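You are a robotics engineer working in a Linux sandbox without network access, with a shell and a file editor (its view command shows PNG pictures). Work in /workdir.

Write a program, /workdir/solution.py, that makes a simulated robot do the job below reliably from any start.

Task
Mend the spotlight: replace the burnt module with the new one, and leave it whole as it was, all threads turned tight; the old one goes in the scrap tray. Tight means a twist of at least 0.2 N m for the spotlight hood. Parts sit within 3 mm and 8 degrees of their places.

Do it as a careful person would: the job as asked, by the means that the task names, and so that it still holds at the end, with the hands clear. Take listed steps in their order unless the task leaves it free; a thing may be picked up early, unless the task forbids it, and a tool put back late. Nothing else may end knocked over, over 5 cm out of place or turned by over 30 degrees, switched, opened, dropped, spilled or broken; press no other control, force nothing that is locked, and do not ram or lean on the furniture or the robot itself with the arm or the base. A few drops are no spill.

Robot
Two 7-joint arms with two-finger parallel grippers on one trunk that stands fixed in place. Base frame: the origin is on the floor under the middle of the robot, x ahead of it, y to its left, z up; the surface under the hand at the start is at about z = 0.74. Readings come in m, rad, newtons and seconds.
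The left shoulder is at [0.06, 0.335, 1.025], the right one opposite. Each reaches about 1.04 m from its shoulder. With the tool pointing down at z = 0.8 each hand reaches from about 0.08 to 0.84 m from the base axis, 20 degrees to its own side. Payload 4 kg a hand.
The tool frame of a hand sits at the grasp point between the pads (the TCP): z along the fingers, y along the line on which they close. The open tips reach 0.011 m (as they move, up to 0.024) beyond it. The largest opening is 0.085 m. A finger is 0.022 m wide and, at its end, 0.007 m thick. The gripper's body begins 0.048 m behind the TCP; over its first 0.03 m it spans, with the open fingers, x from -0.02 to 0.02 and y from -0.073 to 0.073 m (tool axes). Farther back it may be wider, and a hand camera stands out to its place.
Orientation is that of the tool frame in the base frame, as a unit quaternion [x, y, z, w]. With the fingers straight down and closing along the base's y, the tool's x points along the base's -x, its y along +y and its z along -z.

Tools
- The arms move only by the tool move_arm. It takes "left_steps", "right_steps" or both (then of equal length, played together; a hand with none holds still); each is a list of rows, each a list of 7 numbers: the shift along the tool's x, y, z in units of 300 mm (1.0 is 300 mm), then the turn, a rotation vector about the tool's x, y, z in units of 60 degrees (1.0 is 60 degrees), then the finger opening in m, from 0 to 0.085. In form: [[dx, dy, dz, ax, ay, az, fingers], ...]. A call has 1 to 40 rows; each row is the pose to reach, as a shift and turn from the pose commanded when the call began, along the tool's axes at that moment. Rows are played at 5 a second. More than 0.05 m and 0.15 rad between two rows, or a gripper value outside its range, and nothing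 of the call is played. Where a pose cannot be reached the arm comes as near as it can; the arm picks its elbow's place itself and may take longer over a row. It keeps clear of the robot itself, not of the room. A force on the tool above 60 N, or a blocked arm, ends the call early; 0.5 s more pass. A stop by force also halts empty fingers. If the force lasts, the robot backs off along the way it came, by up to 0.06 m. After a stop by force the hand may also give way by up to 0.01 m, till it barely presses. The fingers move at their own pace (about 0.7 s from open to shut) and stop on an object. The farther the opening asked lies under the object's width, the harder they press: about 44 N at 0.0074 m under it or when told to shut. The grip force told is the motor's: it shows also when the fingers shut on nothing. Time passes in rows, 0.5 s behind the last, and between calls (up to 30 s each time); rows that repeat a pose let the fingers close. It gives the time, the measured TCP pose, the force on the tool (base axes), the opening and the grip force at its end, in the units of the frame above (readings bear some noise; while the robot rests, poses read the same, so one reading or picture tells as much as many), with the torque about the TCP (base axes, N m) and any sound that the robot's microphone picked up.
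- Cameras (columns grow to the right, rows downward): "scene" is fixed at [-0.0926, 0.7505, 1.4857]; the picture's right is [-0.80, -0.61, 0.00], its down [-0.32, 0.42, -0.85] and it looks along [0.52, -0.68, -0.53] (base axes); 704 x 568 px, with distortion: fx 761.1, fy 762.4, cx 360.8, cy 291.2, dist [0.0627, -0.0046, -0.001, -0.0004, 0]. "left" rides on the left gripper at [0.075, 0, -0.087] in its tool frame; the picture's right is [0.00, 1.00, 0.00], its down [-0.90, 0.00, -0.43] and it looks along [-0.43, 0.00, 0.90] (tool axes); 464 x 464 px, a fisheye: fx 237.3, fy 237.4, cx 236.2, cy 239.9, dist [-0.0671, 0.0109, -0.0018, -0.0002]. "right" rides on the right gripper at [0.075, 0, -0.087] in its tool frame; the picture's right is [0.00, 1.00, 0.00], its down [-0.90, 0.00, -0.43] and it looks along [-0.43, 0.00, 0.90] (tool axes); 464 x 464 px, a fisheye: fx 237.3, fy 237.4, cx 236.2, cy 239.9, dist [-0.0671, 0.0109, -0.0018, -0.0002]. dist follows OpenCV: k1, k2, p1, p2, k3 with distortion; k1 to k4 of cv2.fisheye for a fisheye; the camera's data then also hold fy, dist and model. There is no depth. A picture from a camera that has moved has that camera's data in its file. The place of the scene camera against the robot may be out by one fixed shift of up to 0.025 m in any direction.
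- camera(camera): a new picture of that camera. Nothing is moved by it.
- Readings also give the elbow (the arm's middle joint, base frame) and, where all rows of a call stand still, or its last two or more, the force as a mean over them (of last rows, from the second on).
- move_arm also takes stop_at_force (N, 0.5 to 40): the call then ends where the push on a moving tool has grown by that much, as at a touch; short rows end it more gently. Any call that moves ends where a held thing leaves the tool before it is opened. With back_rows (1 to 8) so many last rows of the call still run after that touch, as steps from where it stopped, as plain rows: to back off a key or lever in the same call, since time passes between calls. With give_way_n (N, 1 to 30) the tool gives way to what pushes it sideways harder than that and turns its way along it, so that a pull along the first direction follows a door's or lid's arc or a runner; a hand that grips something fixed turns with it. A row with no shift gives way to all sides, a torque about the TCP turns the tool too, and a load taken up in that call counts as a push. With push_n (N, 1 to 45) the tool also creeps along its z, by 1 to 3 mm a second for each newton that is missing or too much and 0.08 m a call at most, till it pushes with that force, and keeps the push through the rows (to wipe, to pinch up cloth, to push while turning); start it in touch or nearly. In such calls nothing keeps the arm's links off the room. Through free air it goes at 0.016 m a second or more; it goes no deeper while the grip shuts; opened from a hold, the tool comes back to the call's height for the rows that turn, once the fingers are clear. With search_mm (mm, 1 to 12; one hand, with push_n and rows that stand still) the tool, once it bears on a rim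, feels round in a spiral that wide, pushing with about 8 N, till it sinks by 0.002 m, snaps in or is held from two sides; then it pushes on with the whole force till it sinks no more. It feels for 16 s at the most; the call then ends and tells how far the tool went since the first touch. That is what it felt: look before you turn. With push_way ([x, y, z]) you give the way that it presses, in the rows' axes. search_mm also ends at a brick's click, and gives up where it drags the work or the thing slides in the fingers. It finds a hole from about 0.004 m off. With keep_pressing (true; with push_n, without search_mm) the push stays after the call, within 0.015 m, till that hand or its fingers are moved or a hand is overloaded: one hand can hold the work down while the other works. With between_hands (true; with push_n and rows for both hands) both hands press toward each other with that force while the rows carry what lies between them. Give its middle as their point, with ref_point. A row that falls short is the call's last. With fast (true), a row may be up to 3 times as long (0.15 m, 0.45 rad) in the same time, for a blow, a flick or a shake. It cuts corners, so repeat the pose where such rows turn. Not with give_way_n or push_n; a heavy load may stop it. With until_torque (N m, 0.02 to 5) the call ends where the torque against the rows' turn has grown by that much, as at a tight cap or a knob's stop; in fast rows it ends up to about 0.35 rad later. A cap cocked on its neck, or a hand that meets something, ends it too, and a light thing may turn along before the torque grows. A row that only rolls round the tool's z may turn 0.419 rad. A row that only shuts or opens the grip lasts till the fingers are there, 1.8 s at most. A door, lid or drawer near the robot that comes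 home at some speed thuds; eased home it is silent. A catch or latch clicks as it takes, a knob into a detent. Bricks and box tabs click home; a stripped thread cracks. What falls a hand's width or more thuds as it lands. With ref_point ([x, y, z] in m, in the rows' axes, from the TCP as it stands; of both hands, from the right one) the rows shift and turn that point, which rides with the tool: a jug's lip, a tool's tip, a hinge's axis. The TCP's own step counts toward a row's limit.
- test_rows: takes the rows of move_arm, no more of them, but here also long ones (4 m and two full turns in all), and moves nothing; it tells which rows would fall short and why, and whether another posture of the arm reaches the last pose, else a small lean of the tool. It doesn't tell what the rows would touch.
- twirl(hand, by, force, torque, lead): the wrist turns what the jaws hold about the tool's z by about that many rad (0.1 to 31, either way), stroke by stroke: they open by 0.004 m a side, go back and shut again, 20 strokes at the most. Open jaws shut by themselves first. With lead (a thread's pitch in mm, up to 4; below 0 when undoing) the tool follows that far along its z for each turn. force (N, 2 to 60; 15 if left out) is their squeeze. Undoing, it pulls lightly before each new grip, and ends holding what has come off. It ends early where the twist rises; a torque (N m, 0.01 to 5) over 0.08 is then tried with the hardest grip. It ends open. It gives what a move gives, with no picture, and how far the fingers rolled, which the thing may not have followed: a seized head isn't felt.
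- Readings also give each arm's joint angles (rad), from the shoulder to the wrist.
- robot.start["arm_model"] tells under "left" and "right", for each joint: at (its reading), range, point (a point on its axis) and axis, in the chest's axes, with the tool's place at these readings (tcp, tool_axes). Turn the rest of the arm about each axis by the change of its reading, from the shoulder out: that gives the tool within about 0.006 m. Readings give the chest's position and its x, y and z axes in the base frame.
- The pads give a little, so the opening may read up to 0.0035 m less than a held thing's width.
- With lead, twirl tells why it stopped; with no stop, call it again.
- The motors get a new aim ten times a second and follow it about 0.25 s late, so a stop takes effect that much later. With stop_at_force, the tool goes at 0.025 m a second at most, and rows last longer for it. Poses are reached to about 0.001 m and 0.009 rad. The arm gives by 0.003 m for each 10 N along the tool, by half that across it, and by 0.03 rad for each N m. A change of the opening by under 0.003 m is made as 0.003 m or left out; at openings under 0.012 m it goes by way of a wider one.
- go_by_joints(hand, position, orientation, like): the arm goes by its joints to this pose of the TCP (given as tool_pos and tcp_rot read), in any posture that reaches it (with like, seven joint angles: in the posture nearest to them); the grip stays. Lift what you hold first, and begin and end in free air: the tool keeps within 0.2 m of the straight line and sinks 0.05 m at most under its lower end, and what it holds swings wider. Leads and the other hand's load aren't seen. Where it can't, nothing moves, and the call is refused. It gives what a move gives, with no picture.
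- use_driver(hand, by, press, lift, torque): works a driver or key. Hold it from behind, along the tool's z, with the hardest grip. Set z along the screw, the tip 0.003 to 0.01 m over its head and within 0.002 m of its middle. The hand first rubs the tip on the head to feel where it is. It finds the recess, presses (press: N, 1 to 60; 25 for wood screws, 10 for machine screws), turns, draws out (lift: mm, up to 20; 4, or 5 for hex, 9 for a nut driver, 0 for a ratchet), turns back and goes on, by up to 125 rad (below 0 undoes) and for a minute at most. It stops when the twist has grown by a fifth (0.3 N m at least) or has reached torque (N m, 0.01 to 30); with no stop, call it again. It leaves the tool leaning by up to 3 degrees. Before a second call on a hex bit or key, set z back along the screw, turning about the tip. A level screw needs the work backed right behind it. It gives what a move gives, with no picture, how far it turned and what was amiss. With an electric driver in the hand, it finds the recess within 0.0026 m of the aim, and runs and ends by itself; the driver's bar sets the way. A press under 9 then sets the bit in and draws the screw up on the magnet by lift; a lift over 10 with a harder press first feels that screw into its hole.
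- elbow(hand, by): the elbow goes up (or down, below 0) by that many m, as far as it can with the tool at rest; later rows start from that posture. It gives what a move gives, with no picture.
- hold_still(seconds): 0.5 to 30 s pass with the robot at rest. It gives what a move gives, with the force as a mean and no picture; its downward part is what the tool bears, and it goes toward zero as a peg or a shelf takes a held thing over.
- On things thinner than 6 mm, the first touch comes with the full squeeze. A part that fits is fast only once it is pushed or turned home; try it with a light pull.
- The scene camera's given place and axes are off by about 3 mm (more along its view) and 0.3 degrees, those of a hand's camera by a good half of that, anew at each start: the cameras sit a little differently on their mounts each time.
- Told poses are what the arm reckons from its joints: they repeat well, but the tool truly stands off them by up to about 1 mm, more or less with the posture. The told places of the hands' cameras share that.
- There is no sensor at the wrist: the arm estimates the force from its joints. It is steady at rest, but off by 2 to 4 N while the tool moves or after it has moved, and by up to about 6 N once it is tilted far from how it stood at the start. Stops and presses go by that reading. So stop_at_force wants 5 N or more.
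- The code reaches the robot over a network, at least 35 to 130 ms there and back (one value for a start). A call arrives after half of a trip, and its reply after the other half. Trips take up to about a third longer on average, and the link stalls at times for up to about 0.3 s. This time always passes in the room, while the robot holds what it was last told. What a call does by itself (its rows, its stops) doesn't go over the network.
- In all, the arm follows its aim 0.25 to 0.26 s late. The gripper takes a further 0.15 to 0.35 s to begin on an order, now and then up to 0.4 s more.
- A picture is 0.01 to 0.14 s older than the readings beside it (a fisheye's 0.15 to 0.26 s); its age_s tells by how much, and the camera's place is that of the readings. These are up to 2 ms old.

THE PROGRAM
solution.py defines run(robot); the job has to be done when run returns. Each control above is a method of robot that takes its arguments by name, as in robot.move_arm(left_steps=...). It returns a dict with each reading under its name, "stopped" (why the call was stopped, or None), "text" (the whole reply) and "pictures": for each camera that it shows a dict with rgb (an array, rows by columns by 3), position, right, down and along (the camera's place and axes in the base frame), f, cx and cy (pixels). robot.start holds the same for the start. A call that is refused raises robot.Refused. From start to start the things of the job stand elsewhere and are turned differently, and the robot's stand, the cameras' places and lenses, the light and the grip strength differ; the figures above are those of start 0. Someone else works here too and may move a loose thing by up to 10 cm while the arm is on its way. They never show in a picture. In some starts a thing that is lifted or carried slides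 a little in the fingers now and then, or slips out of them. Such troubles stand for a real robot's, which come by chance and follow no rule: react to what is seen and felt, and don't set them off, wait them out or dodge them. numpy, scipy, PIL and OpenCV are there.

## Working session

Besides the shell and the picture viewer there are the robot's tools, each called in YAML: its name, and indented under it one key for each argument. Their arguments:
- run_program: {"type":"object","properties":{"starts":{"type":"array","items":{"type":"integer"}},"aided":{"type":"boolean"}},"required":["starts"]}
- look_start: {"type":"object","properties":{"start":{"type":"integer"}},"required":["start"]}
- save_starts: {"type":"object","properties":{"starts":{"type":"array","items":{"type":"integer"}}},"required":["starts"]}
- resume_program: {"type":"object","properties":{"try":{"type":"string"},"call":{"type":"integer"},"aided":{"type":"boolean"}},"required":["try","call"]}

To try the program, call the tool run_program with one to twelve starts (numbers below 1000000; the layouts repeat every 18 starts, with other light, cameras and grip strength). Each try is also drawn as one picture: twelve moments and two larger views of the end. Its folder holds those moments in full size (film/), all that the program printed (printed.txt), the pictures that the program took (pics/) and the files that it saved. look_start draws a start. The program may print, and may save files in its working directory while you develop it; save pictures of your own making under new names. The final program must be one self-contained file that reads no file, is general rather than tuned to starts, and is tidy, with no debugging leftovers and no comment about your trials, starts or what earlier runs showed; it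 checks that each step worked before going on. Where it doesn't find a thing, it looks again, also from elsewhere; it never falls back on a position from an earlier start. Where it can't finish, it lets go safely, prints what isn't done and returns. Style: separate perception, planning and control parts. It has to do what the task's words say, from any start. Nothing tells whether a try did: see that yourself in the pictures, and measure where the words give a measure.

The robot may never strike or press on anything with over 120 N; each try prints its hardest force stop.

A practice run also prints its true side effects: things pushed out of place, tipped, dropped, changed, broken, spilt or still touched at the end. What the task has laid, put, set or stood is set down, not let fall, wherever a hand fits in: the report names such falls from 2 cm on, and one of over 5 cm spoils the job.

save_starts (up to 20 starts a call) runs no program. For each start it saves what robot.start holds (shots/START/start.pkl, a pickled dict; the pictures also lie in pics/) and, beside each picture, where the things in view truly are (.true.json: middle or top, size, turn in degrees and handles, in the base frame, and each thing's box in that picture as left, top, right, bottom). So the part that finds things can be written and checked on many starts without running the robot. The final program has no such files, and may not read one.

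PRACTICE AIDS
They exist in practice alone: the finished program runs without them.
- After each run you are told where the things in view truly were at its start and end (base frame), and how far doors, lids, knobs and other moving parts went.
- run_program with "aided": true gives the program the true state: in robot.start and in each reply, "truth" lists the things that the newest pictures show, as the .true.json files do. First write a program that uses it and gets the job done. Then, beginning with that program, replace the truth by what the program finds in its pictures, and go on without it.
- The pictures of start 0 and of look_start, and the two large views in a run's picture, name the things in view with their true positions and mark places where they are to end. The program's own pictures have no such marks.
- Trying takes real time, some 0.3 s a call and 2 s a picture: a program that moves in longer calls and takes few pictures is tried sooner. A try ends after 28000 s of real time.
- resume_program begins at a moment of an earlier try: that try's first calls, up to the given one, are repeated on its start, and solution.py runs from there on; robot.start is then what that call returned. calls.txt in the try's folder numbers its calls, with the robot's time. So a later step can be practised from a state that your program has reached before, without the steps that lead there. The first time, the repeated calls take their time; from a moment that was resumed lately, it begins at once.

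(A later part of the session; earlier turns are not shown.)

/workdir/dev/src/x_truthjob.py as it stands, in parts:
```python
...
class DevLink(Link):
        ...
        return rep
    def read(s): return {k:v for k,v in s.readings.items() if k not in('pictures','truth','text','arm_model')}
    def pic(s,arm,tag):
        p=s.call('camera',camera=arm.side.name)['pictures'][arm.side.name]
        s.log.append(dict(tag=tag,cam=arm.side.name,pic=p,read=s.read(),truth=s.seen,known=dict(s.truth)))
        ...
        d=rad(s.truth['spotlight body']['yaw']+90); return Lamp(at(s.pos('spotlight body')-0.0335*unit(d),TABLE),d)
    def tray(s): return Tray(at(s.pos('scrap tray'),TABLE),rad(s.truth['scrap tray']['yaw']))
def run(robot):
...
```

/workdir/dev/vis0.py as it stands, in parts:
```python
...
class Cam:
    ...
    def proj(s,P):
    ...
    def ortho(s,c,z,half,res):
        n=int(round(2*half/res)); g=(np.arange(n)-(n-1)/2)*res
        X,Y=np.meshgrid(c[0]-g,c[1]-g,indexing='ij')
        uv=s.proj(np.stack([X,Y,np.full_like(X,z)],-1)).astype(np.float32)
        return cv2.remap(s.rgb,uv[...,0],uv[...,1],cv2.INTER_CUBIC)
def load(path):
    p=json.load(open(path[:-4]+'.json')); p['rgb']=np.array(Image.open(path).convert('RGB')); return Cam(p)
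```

View /tmp/a.png

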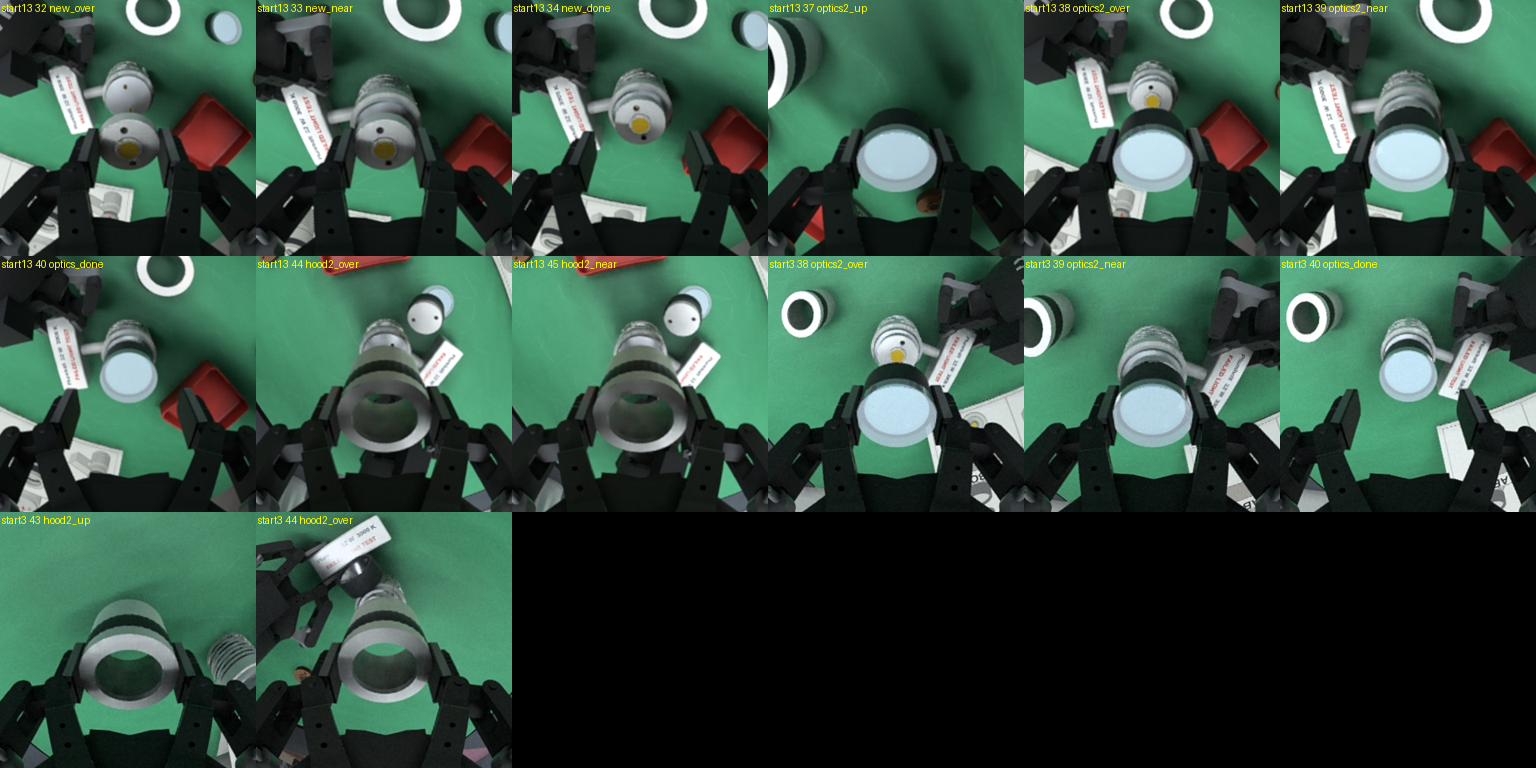

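```bash
cd /workdir && cat > /tmp/s.py <<'E'
import pickle,numpy as np
from scipy.spatial.transform import Rotation as R
np.set_printoptions(suppress=True,precision=1)
for s in (0,3,6,7,8,13,17):
    C=pickle.load(open(f'runs/012_start{s}/calls.pkl','rb')); prev={}
    for i,c in enumerate(C):
        r=c['read']
        for h in('left','right'):
            p=np.array(r[h+'_tool_pos']); F=R.from_quat(r[h+'_tcp_rot']).as_matrix(); held=None
            if r[h+'_finger_force']>10:
                for n in('spotlight hood','reflector','module','burnt module'):
                    if n in c['truth']:
                        o=F.T@(np.array(c['truth'][n]['centre'])-p)*1000
                        if np.hypot(*o[:2])<12 and abs(o[2])<40 and abs(c['truth'][n]['size'][0]-r[h+'_gripper_width'])<0.006: held=(n,o,c['truth'][n]['tilt']); break
            if held and prev.get(h) and prev[h][0]==held[0] and (np.linalg.norm(held[1]-prev[h][1])>2.3 or abs(held[2]-prev[h][2])>1): print(s,i,r['time'],h,prev[h],'->',held,'grip',r[h+'_finger_force'],r[h+'_gripper_width'])
            prev[h]=held
C=pickle.load(open(f'runs/012_start13/calls.pkl','rb'))
np.set_printoptions(precision=4)
for c in C[4:20]: r=c['read']; print(r['time'],c['control'],r['right_tool_pos'],r['right_gripper_width'],r['right_finger_force'],c['truth'].get('module',{}).get('centre'),c['truth'].get('module',{}).get('tilt'),c['truth'].get('module',{}).get('yaw'),c['stopped'])
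E
python3 /tmp/s.py; head -9 runs/012_start13/printed.txt | cut -c1-200; for s in 0 6 8 13; do grep "^[0-9]* \(do\|undo\|hood on\) " runs/012_start$s/printed.txt | awk '{ if($2=="do") printf "%s:%s,%s ",$4,$5,$6; else if ($2=="undo") printf "u%s,%s ",$3,$4; else printf "\n%s,%s | ",$4,$5}'; echo; done; tail -5 runs/012_start17/calls.txt; python3 -c "
import pickle
C=pickle.load(open('runs/012_start17/calls.pkl','rb'))
for c in C[-6:]: r=c['read']; print(r['time'],r['left_tool_pos'],r['left_tcp_rot'],r['left_joint angles'],r['left_elbow'],r['right_elbow'],r['right_tool_pos'],c['stopped'])"
```

```text
3 138 249.6 right ('spotlight hood', array([ 0.9,  0.1, 21. ]), 0) -> ('spotlight hood', array([ 0.9, -0.6, 26.6]), 1) grip 31.1 0.057
7 172 354.4 left ('spotlight hood', array([-1. ,  0.3, 18.8]), 0) -> ('spotlight hood', array([-3.4, -0.4, 18.6]), 0) grip 40.8 0.0581
8 59 134.2 left ('spotlight hood', array([-0.7, -0.2, 19.8]), 0) -> ('spotlight hood', array([-0.2, -0.1, 23.7]), 0) grip 37.1 0.0568
8 72 150.3 left ('reflector', array([-0.3,  0.3, 12.6]), 0) -> ('reflector', array([-0.1,  0.8, 18.6]), 0) grip 37.1 0.0467
8 166 334.8 left ('spotlight hood', array([-1.8,  0.4, 21.4]), 0) -> ('spotlight hood', array([ 0.5, -0.2, 21.4]), 0) grip 38.0 0.058
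8 167 335.9 left ('spotlight hood', array([ 0.5, -0.2, 21.4]), 0) -> ('spotlight hood', array([-2.5, -0.1, 21.5]), 0) grip 38.0 0.058
13 141 237.6 left ('spotlight hood', array([-1.1,  0.3, 19.4]), 0) -> ('spotlight hood', array([-1.8,  0.3, 23.2]), 1) grip 32.5 0.0568
13 170 337.6 left ('spotlight hood', array([-0.5, -0.1, 23. ]), 0) -> ('spotlight hood', array([-3.8,  0.1, 24.5]), 0) grip 31.7 0.0568
17 71 161.3 left ('spotlight hood', array([-0.3,  0.5, 20.6]), 0) -> ('spotlight hood', array([ 0. , -0.4, 23.2]), 1) grip 20.4 0.0569
6.1 move_arm [0.5401, -0.18, 1.0302] 0.0851 0.0 [0.614, -0.251, 0.747] 0 7.0 None
9.3 move_arm [0.6137, -0.2508, 0.7956] 0.0624 0.1 [0.614, -0.251, 0.747] 0 7.0 None
9.3 camera [0.6137, -0.2508, 0.7956] 0.0624 0.1 [0.614, -0.251, 0.747] 0 7.0 None
10.7 move_arm [0.6138, -0.2508, 0.7641] 0.0624 0.0 [0.614, -0.251, 0.747] 0 7.0 None
10.7 camera [0.6138, -0.2508, 0.7641] 0.0624 0.0 [0.614, -0.251, 0.747] 0 7.0 None
12.8 move_arm [0.6138, -0.2507, 0.7641] 0.0416 26.6 [0.614, -0.251, 0.747] 0 7.0 None
13.9 move_arm [0.6136, -0.2507, 0.7796] 0.0416 26.5 [0.614, -0.251, 0.763] 0 7.0 None
14.9 move_arm [0.6141, -0.251, 0.7946] 0.0416 26.7 [0.615, -0.251, 0.778] 0 7.0 None
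14.9 camera [0.6141, -0.251, 0.7946] 0.0416 26.7 [0.615, -0.251, 0.778] 0 7.0 None
18.8 move_arm [0.3398, 0.0206, 0.8806] 0.0323 0.0 [0.198, 0.08, 0.762] 63 103.0 stopped in row 16 (right hand): the held thing left the tool; the commanded pose is now the measured one
18.8 camera [0.3398, 0.0206, 0.8806] 0.0323 0.0 [0.199, 0.087, 0.761] 55 102.0 None
20.3 move_arm [0.3399, 0.0209, 0.8803] 0.0851 0.1 [0.224, 0.105, 0.747] 0 48.0 None
21.5 move_arm [0.3399, 0.0206, 0.9501] 0.0851 0.1 [0.224, 0.105, 0.747] 0 48.0 None
21.5 camera [0.3399, 0.0206, 0.9501] 0.0851 0.1 [0.224, 0.105, 0.747] 0 48.0 None
24.2 move_arm [0.3598, -0.3304, 0.9804] 0.0851 0.0 [0.224, 0.105, 0.747] 0 48.0 None
28.3 move_arm [0.3597, -0.3298, 0.9805] 0.0851 0.1 [0.224, 0.105, 0.747] 0 48.0 None
2 posture left [ 0.017  0.321 -0.478  1.616  0.342  0.977  2.532]
4 posture right [ 0.014  0.318 -0.478  1.62   0.339  0.97   2.536]
4 worker left [-12. -52.] False
4 fetch right
13    hand shut new module [-0.2 -0.3 17.1] tilt 0 yaw 8 0.0416
15    hand up new module [-0.8  0.  16.6] tilt 0 yaw 8 0.0416
  !! 18.8 ['heard: thud']
  STOP 18.8 stopped in row 16 (right hand): the held thing left the tool; the commanded pose is now the measured one
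19 LOST new module
u-0.11,-0.13 u-0.09,-0.19 u-0.23,-0.43 u-0.1,-0.42 u-0.3,-0.2 u-0.24,-0.26 u-0.18,-0.31 u-0.35,-0.39 u-0.22,-0.08 
-0.13,-0.41 | 120:-0.04,0.2 240:-0.31,0.31 360:-0.14,0.54 480:-0.24,0.42 600:-0.24,0.49 720:-0.19,0.44 840:-0.32,0.45 960:-0.24,0.51 1067:-0.44,0.61 1071:-0.32,0.71 1073:-0.35,0.42 1078:-0.52,0.63 1082:-0.44,0.46 1086:-0.31,0.34 1090:-0.46,0.7 1095:-0.52,0.57 
u-0.09,0.17 u-0.06,-0.01 u-0.09,0.29 u-0.14,0.04 u-0.09,0.06 u-0.05,0.09 u-0.17,-0.07 u-0.19,0.0 u-0.1,-0.05 u-0.02,-0.08 
0.01,-0.26 | 120:-0.09,0.26 240:0.0,0.64 360:0.14,0.36 480:-0.11,0.13 600:0.13,0.29 720:0.01,0.24 840:-0.01,0.36 960:-0.12,0.78 1071:-0.21,0.69 1076:-0.22,0.44 1083:-0.33,0.62 1087:-0.45,0.65 1096:-0.33,0.41 1097:-0.12,0.44 1098:-0.04,0.44 1100:-0.27,0.45 
u0.17,0.18 u0.24,0.24 u0.3,-0.1 u0.19,-0.19 u0.08,0.06 u0.11,-0.02 u0.02,-0.1 u0.19,-0.17 u0.1,-0.1 
0.29,0.05 | 120:0.08,0.11 240:0.29,-0.09 360:0.39,-0.07 480:0.23,0.0 600:0.09,-0.08 720:0.25,-0.16 840:0.16,-0.02 960:0.07,-0.14 1080:0.17,-0.18 1128:0.2,0.08 1129:0.01,0.06 1131:0.23,-0.37 1133:0.05,0.29 1136:0.01,0.08 1142:0.02,0.09 1145:-0.14,0.16 
u0.06,0.31 u-0.11,0.2 u-0.05,0.04 u0.03,-0.05 u0.01,-0.04 u0.03,0.04 u-0.08,-0.08 u-0.18,0.12 u0.05,-0.17 u-0.07,-0.13 
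0.15,0.0 | 120:-0.03,0.0 240:-0.08,-0.02 360:-0.08,-0.07 480:-0.04,-0.04 600:0.03,-0.06 720:0.04,0.03 840:-0.17,0.02 960:0.09,-0.09 1071:-0.16,0.0 1080:-0.36,0.19 1082:-0.2,0.29 1086:-0.23,0.08 1097:-0.25,0.11 1098:-0.21,-0.04 1100:0.1,-0.09 1101:0.0,0.04 
120 220.3 s move_arm
121 221.9 s move_arm
122 221.9 s camera
123 225.2 s move_arm
124 225.9 s move_arm
217.4 [0.603, -0.0251, 0.844] [0.896, 0.444, 0.0, -0.001] [0.81, 1.035, 0.625, 0.929, -0.545, 1.316, -1.225] [0.316, 0.0712, 1.236] [0.2529, -0.0609, 1.285] [0.5746, -0.112, 0.7696] None
220.3 [0.6029, -0.0254, 0.8328] [0.896, 0.444, 0.0, -0.001] [0.81, 1.047, 0.616, 0.941, -0.546, 1.292, -1.222] [0.317, 0.069, 1.2319] [0.2519, -0.061, 1.2849] [0.5747, -0.1122, 0.7695] stopped in row 11 (left hand): the force on the tool changed by as much as was asked; the commanded pose now lies on the row's line, as far along as the tool got
221.9 [0.6035, -0.0251, 0.8645] [0.896, 0.444, 0.0, 0.0] [0.803, 1.014, 0.621, 0.901, -0.531, 1.356, -1.237] [0.314, 0.0761, 1.244] [0.253, -0.0609, 1.285] [0.5746, -0.1123, 0.7695] None
221.9 [0.6035, -0.0251, 0.8645] [0.896, 0.444, 0.0, 0.0] [0.803, 1.014, 0.621, 0.901, -0.531, 1.356, -1.237] [0.314, 0.0761, 1.244] [0.253, -0.0609, 1.285] [0.5746, -0.1123, 0.7695] None
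225.2 [0.373, -0.0207, 0.905] [0.906, 0.424, 0.002, 0.001] [1.121, 0.536, 0.422, 1.658, -0.25, 0.998, -1.491] [0.16, 0.137, 1.3851] [0.253, -0.0609, 1.285] [0.5746, -0.1122, 0.7694] None
225.9 [0.3724, -0.0205, 0.8956] [0.906, 0.423, 0.001, 0.0] [1.096, 0.546, 0.386, 1.667, -0.236, 0.976, -1.503] [0.1659, 0.1361, 1.3831] [0.253, -0.0609, 1.285] [0.5746, -0.1123, 0.7694] None
```

View /workdir/runs/012_start17/film.png

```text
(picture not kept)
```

```bash
cd /workdir && cat > /tmp/s.py <<'E'
import sys,pickle,numpy as np
sys.path.insert(0,'dev'); from vis0 import *
rows=[]
for s in (0,3,6,7,8,13,17):
    L=pickle.load(open(f'runs/012_start{s}/log.pkl','rb')); row=[]
    for tag,name,z in (('calib','spotlight hood',0.855),('optics_look','spotlight lens',0.850),('old_look','burnt module',0.819),('new_look','module',0.751),('new_up','module',None),('new_over','neck',0.808),('new_done','module',0.819),('optics_up','spotlight lens',None),('hood_up','spotlight hood',None)):
        es=[e for e in L if e['tag']==tag]
        e=es[-1]
        if name=='neck':
            b=e['known']['spotlight body']; d=np.radians(b['yaw']+90); c=np.array(b['centre'][:2])-0.0335*np.array([np.cos(d),np.sin(d)])
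        else:
            t=e['known'][name]; c=t['centre']
            if z is None: z=t['foot_top_z'][1]-(0.003 if name=='module' else 0)
        row.append(Cam(e['pic']).ortho(c,z,0.04,0.0004))
    rows.append(np.hstack(row))
Image.fromarray(np.vstack(rows)).save('/tmp/a.png')
E
python3 /tmp/s.py
```

```text
(no output)
```

View /tmp/a.png

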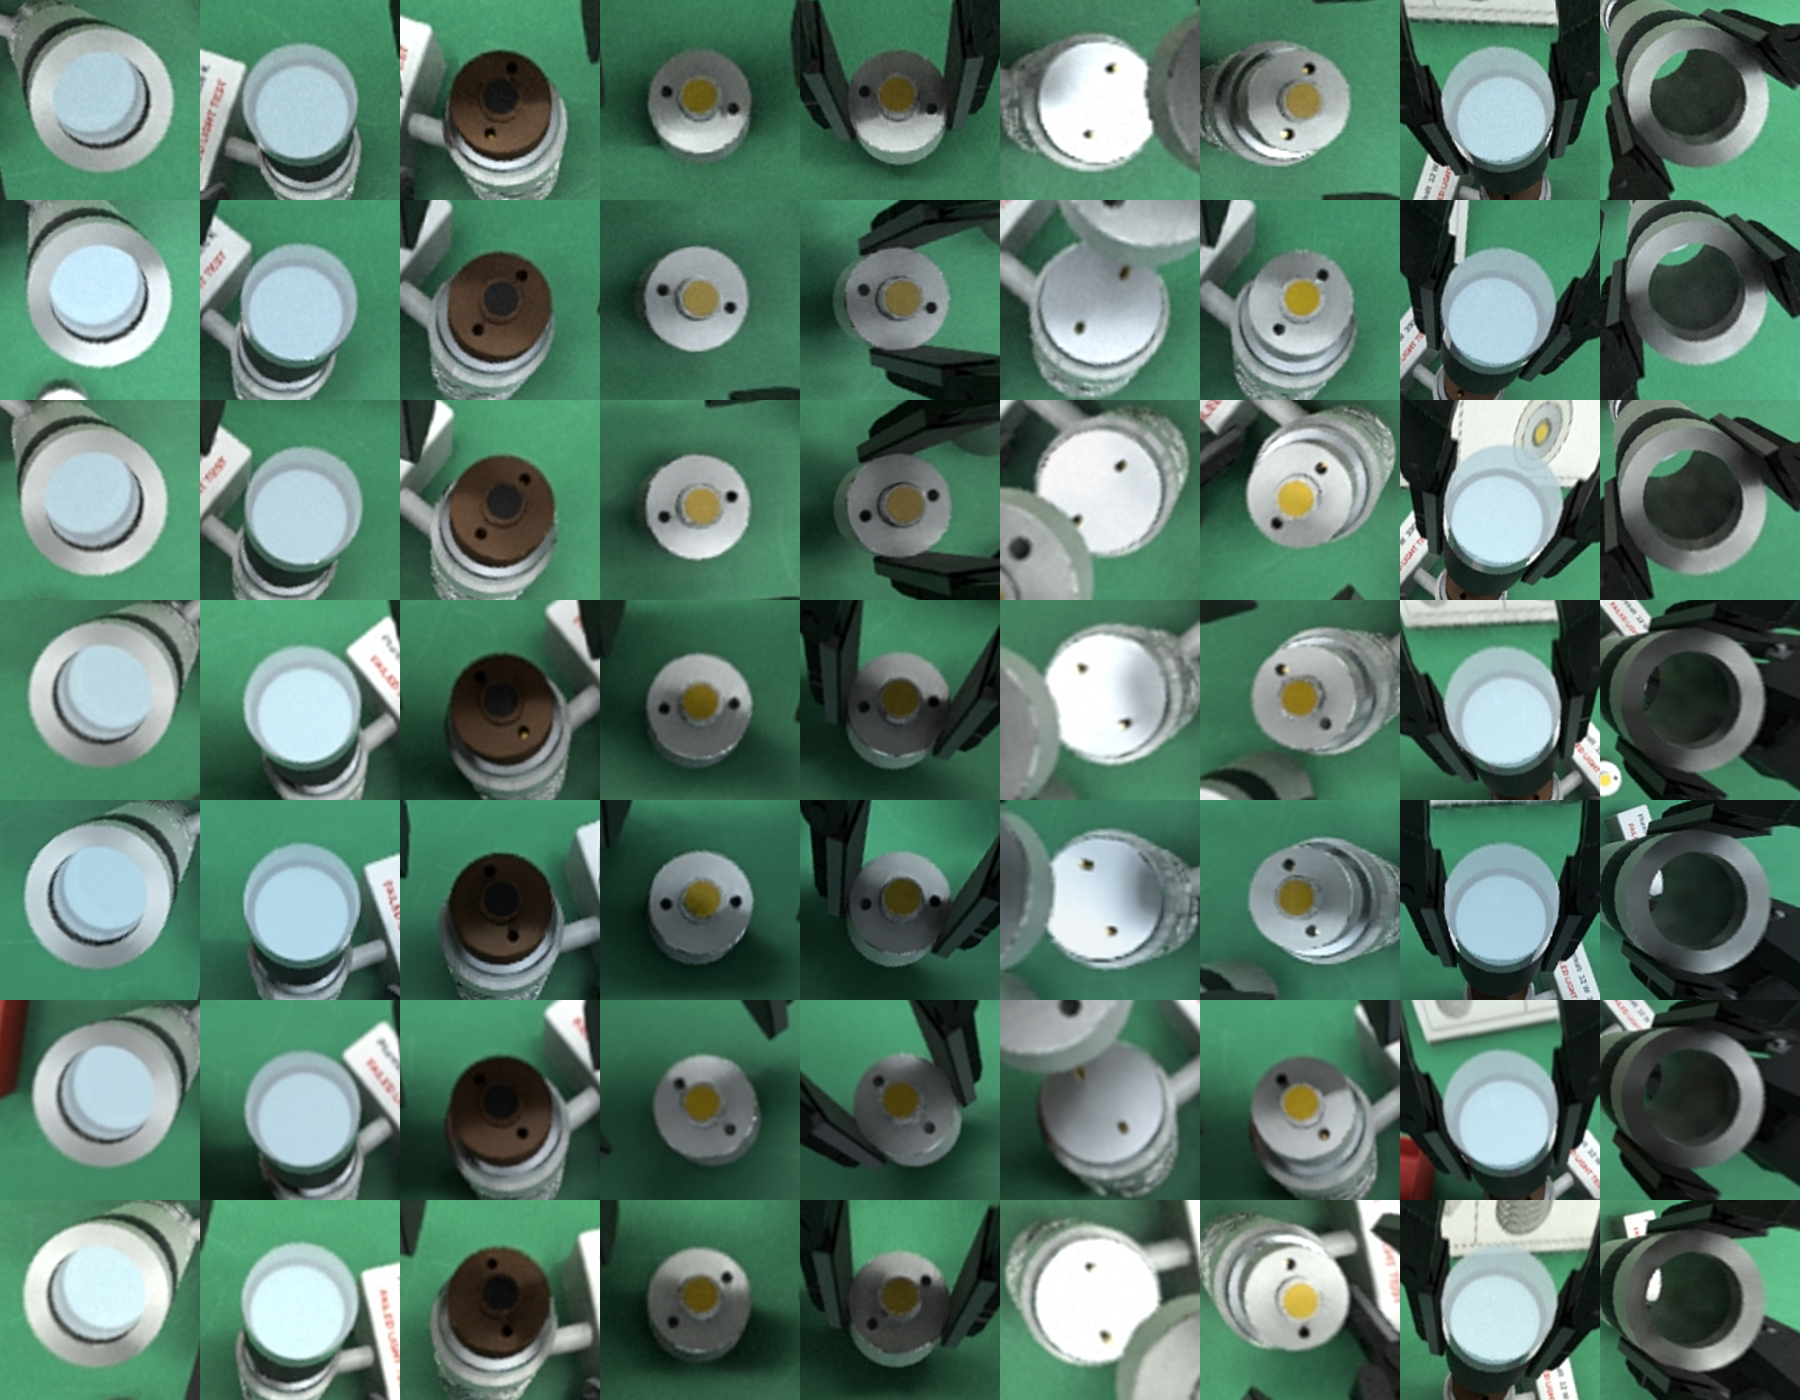

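```bash
cd /workdir && cat > /tmp/s.py <<'E'
import sys,pickle,numpy as np,collections
sys.path.insert(0,'dev'); from vis0 import *
import matplotlib; matplotlib.use('Agg'); import matplotlib.pyplot as plt
S=collections.defaultdict(list); tabs=[]
def ring(c,z,r0,r1,n=40):
    a=np.random.rand(n)*6.283; r=r0+(r1-r0)*np.random.rand(n); return np.c_[c[0]+r*np.cos(a),c[1]+r*np.sin(a),np.full(n,z)]
def do(pic,items):
    cam=Cam(pic); im=cv2.GaussianBlur(pic['rgb'].astype(np.float32),(0,0),0.8)+6
    ch=np.log(im[...,[0,2]]/im[...,[1]]); g=(ch[...,0]<-0.3)&(ch[...,1]<-0.08)&(im[...,1]>50)
    t=np.median(ch[g],0); lum=np.median(im[g][:,1]); tabs.append([*t,lum])
    for k,P in items:
        uv=cam.proj(P).round().astype(int); ok=(uv>0).all(1)&(uv<463).all(1); uv=uv[ok]
        S[k]+=list(np.c_[ch[uv[:,1],uv[:,0]]-t,im[uv[:,1],uv[:,0]].max(1)/lum])
    i=np.random.choice(g.sum(),30); S['table']+=list(np.c_[ch[g][i]-t,im[g][i].max(1)/lum])
for s in (0,3,6,7,8,13,17):
    for e in pickle.load(open(f'runs/012_start{s}/log.pkl','rb')):
        T=e['truth']; tag=e['tag']; it=[]
        if tag in('new_look','new_up','fetch_look','survey') and 'module' in T:
            c=T['module']['centre']; z=T['module']['foot_top_z'][1]; it+=[('chip',ring(c,z,0,0.004)),('white',ring(c,z-0.003,0.0165,0.018))]
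        if tag in('old_look','old_up','old2_look','tray_put') and 'burnt module' in T:
            c=T['burnt module']['centre']; z=T['burnt module']['foot_top_z'][1]; it+=[('bchip',ring(c,z,0,0.004)),('brown',ring(c,z-0.003,0.0165,0.018))]
        if tag in('calib','optics_look','optics_up','survey') and 'spotlight lens' in T: it+=[('lens',ring(T['spotlight lens']['centre'],0.85 if tag!='optics_up' else T['spotlight lens']['foot_top_z'][1],0,0.008))]
        if tag in('calib','hood2_look','hood_up','survey') and 'spotlight hood' in T: it+=[('hood',ring(T['spotlight hood']['centre'],T['spotlight hood']['foot_top_z'][1],0.023,0.026))]
        if tag in('survey','tray') and 'scrap tray' in T: it+=[('tray',ring(T['scrap tray']['centre'],0.76,0,0.03))]
        if it: do(e['pic'],it)
import glob
for i in range(18):
    s=pickle.load(open(f'shots/{i}/start.pkl','rb'))
    for h in('left','right'): do(s['pictures'][h],[])
tabs=np.array(tabs); print('table',np.percentile(tabs,[0,5,50,95,100],axis=0).round(2))
fig,ax=plt.subplots(1,2,figsize=(15,7))
for k,v in S.items():
    v=np.array(v); v=v[np.random.choice(len(v),600)]; ax[0].scatter(v[:,0],v[:,1],s=4,label=k); ax[1].scatter(v[:,0],np.log(v[:,2]),s=4)
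ax[0].legend(); ax[0].grid(); ax[1].grid(); plt.tight_layout(); plt.savefig('/tmp/a.png',dpi=90)
E
python3 /tmp/s.py
```

```text
Traceback (most recent call last):
  File "/tmp/s.py", line 3, in <module>
    import matplotlib; matplotlib.use('Agg'); import matplotlib.pyplot as plt
    ^^^^^^^^^^^^^^^^^
ModuleNotFoundError: No module named 'matplotlib'
```

View /tmp/a.png

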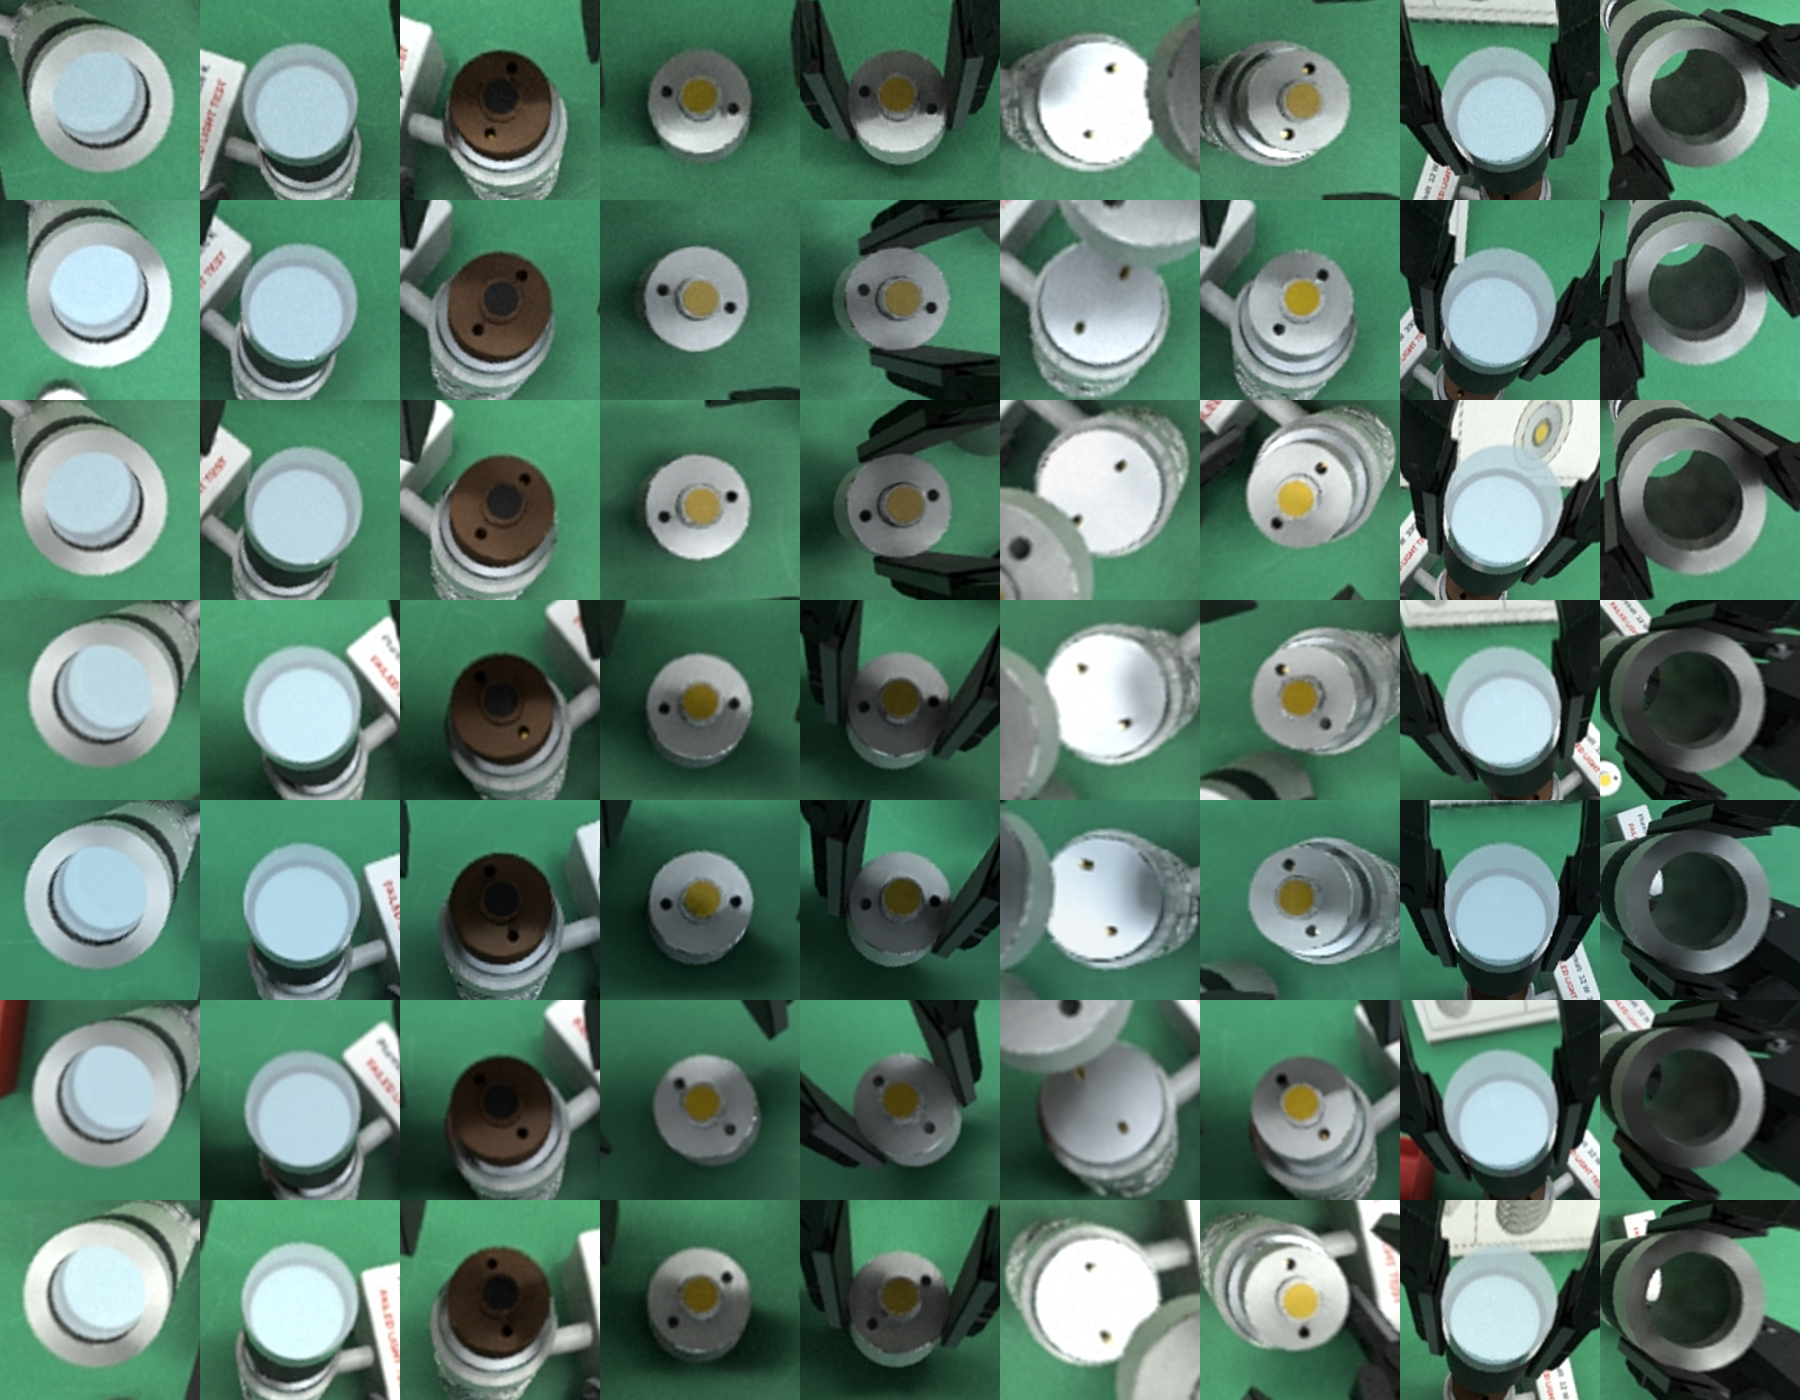

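```bash
cd /workdir && sed -i '/^import matplotlib/d;/^fig,ax/,$d' /tmp/s.py && cat >> /tmp/s.py <<'E'
for k,v in S.items():
    v=np.array(v); print(k.ljust(6),' | '.join(' '.join('%5.2f'%x for x in np.percentile(v[:,j],[1,10,50,90,99])) for j in range(3)))
E
python3 /tmp/s.py; sed -i 's/ch\[uv\[:,1\],uv\[:,0\]\]-t/ch[uv[:,1],uv[:,0]]/; s/ch\[g\]\[i\]-t/ch[g][i]/' /tmp/s.py; python3 /tmp/s.py | tail -8
```

```text
table [[ -0.75  -0.35 124.1 ]
 [ -0.73  -0.32 129.42]
 [ -0.67  -0.29 145.74]
 [ -0.64  -0.25 164.8 ]
 [ -0.62  -0.23 178.31]]
chip    0.05  0.64  0.79  0.82  0.83 | -1.22 -0.98 -0.57  0.05  0.31 |  0.28  0.51  0.95  1.69  1.90
white   0.01  0.49  0.62  0.64  0.68 | -0.01  0.19  0.28  0.30  0.33 |  0.28  0.59  1.29  1.70  1.87
lens    0.51  0.51  0.53  0.55  0.63 |  0.31  0.33  0.34  0.35  0.35 |  1.36  1.47  1.61  1.71  1.83
hood    0.47  0.61  0.63  0.65  0.68 |  0.18  0.27  0.29  0.30  0.32 |  0.40  0.85  1.41  1.71  1.92
tray    0.79  0.90  1.57  1.73  1.80 | -0.06  0.05  0.19  0.27  0.29 |  0.13  0.47  1.17  1.52  1.61
table  -0.09 -0.06 -0.00  0.09  0.27 | -0.04 -0.03 -0.00  0.03  0.11 |  0.42  0.75  1.00  1.15  1.28
bchip   0.57  0.61  0.65  0.70  0.80 |  0.13  0.23  0.28  0.31  0.34 |  0.10  0.11  0.15  0.24  0.28
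brown   0.13  0.70  0.91  0.99  1.37 | -0.17 -0.09  0.01  0.07  0.14 |  0.11  0.20  0.42  0.64  0.81
chip   -0.61 -0.03  0.11  0.16  0.18 | -1.51 -1.26 -0.82 -0.22  0.00 |  0.27  0.51  0.95  1.69  1.90
white  -0.69 -0.19 -0.04 -0.02 -0.00 | -0.32 -0.09 -0.01  0.02  0.03 |  0.29  0.59  1.29  1.70  1.88
lens   -0.19 -0.18 -0.14 -0.12 -0.02 |  0.00  0.02  0.05  0.07  0.08 |  1.37  1.47  1.61  1.71  1.83
hood   -0.23 -0.08 -0.04 -0.02 -0.00 | -0.11 -0.03 -0.01  0.02  0.03 |  0.41  0.85  1.40  1.70  1.92
tray    0.06  0.21  0.89  1.07  1.16 | -0.38 -0.25 -0.10 -0.02 -0.00 |  0.15  0.44  1.15  1.51  1.60
table  -0.79 -0.73 -0.67 -0.57 -0.40 | -0.35 -0.32 -0.29 -0.25 -0.19 |  0.42  0.74  1.00  1.15  1.27
bchip  -0.12 -0.08 -0.02  0.03  0.14 | -0.17 -0.08 -0.01  0.04  0.05 |  0.10  0.11  0.15  0.25  0.28
brown  -0.54 -0.01  0.23  0.30  0.73 | -0.48 -0.39 -0.28 -0.20 -0.11 |  0.12  0.20  0.42  0.64  0.81
```

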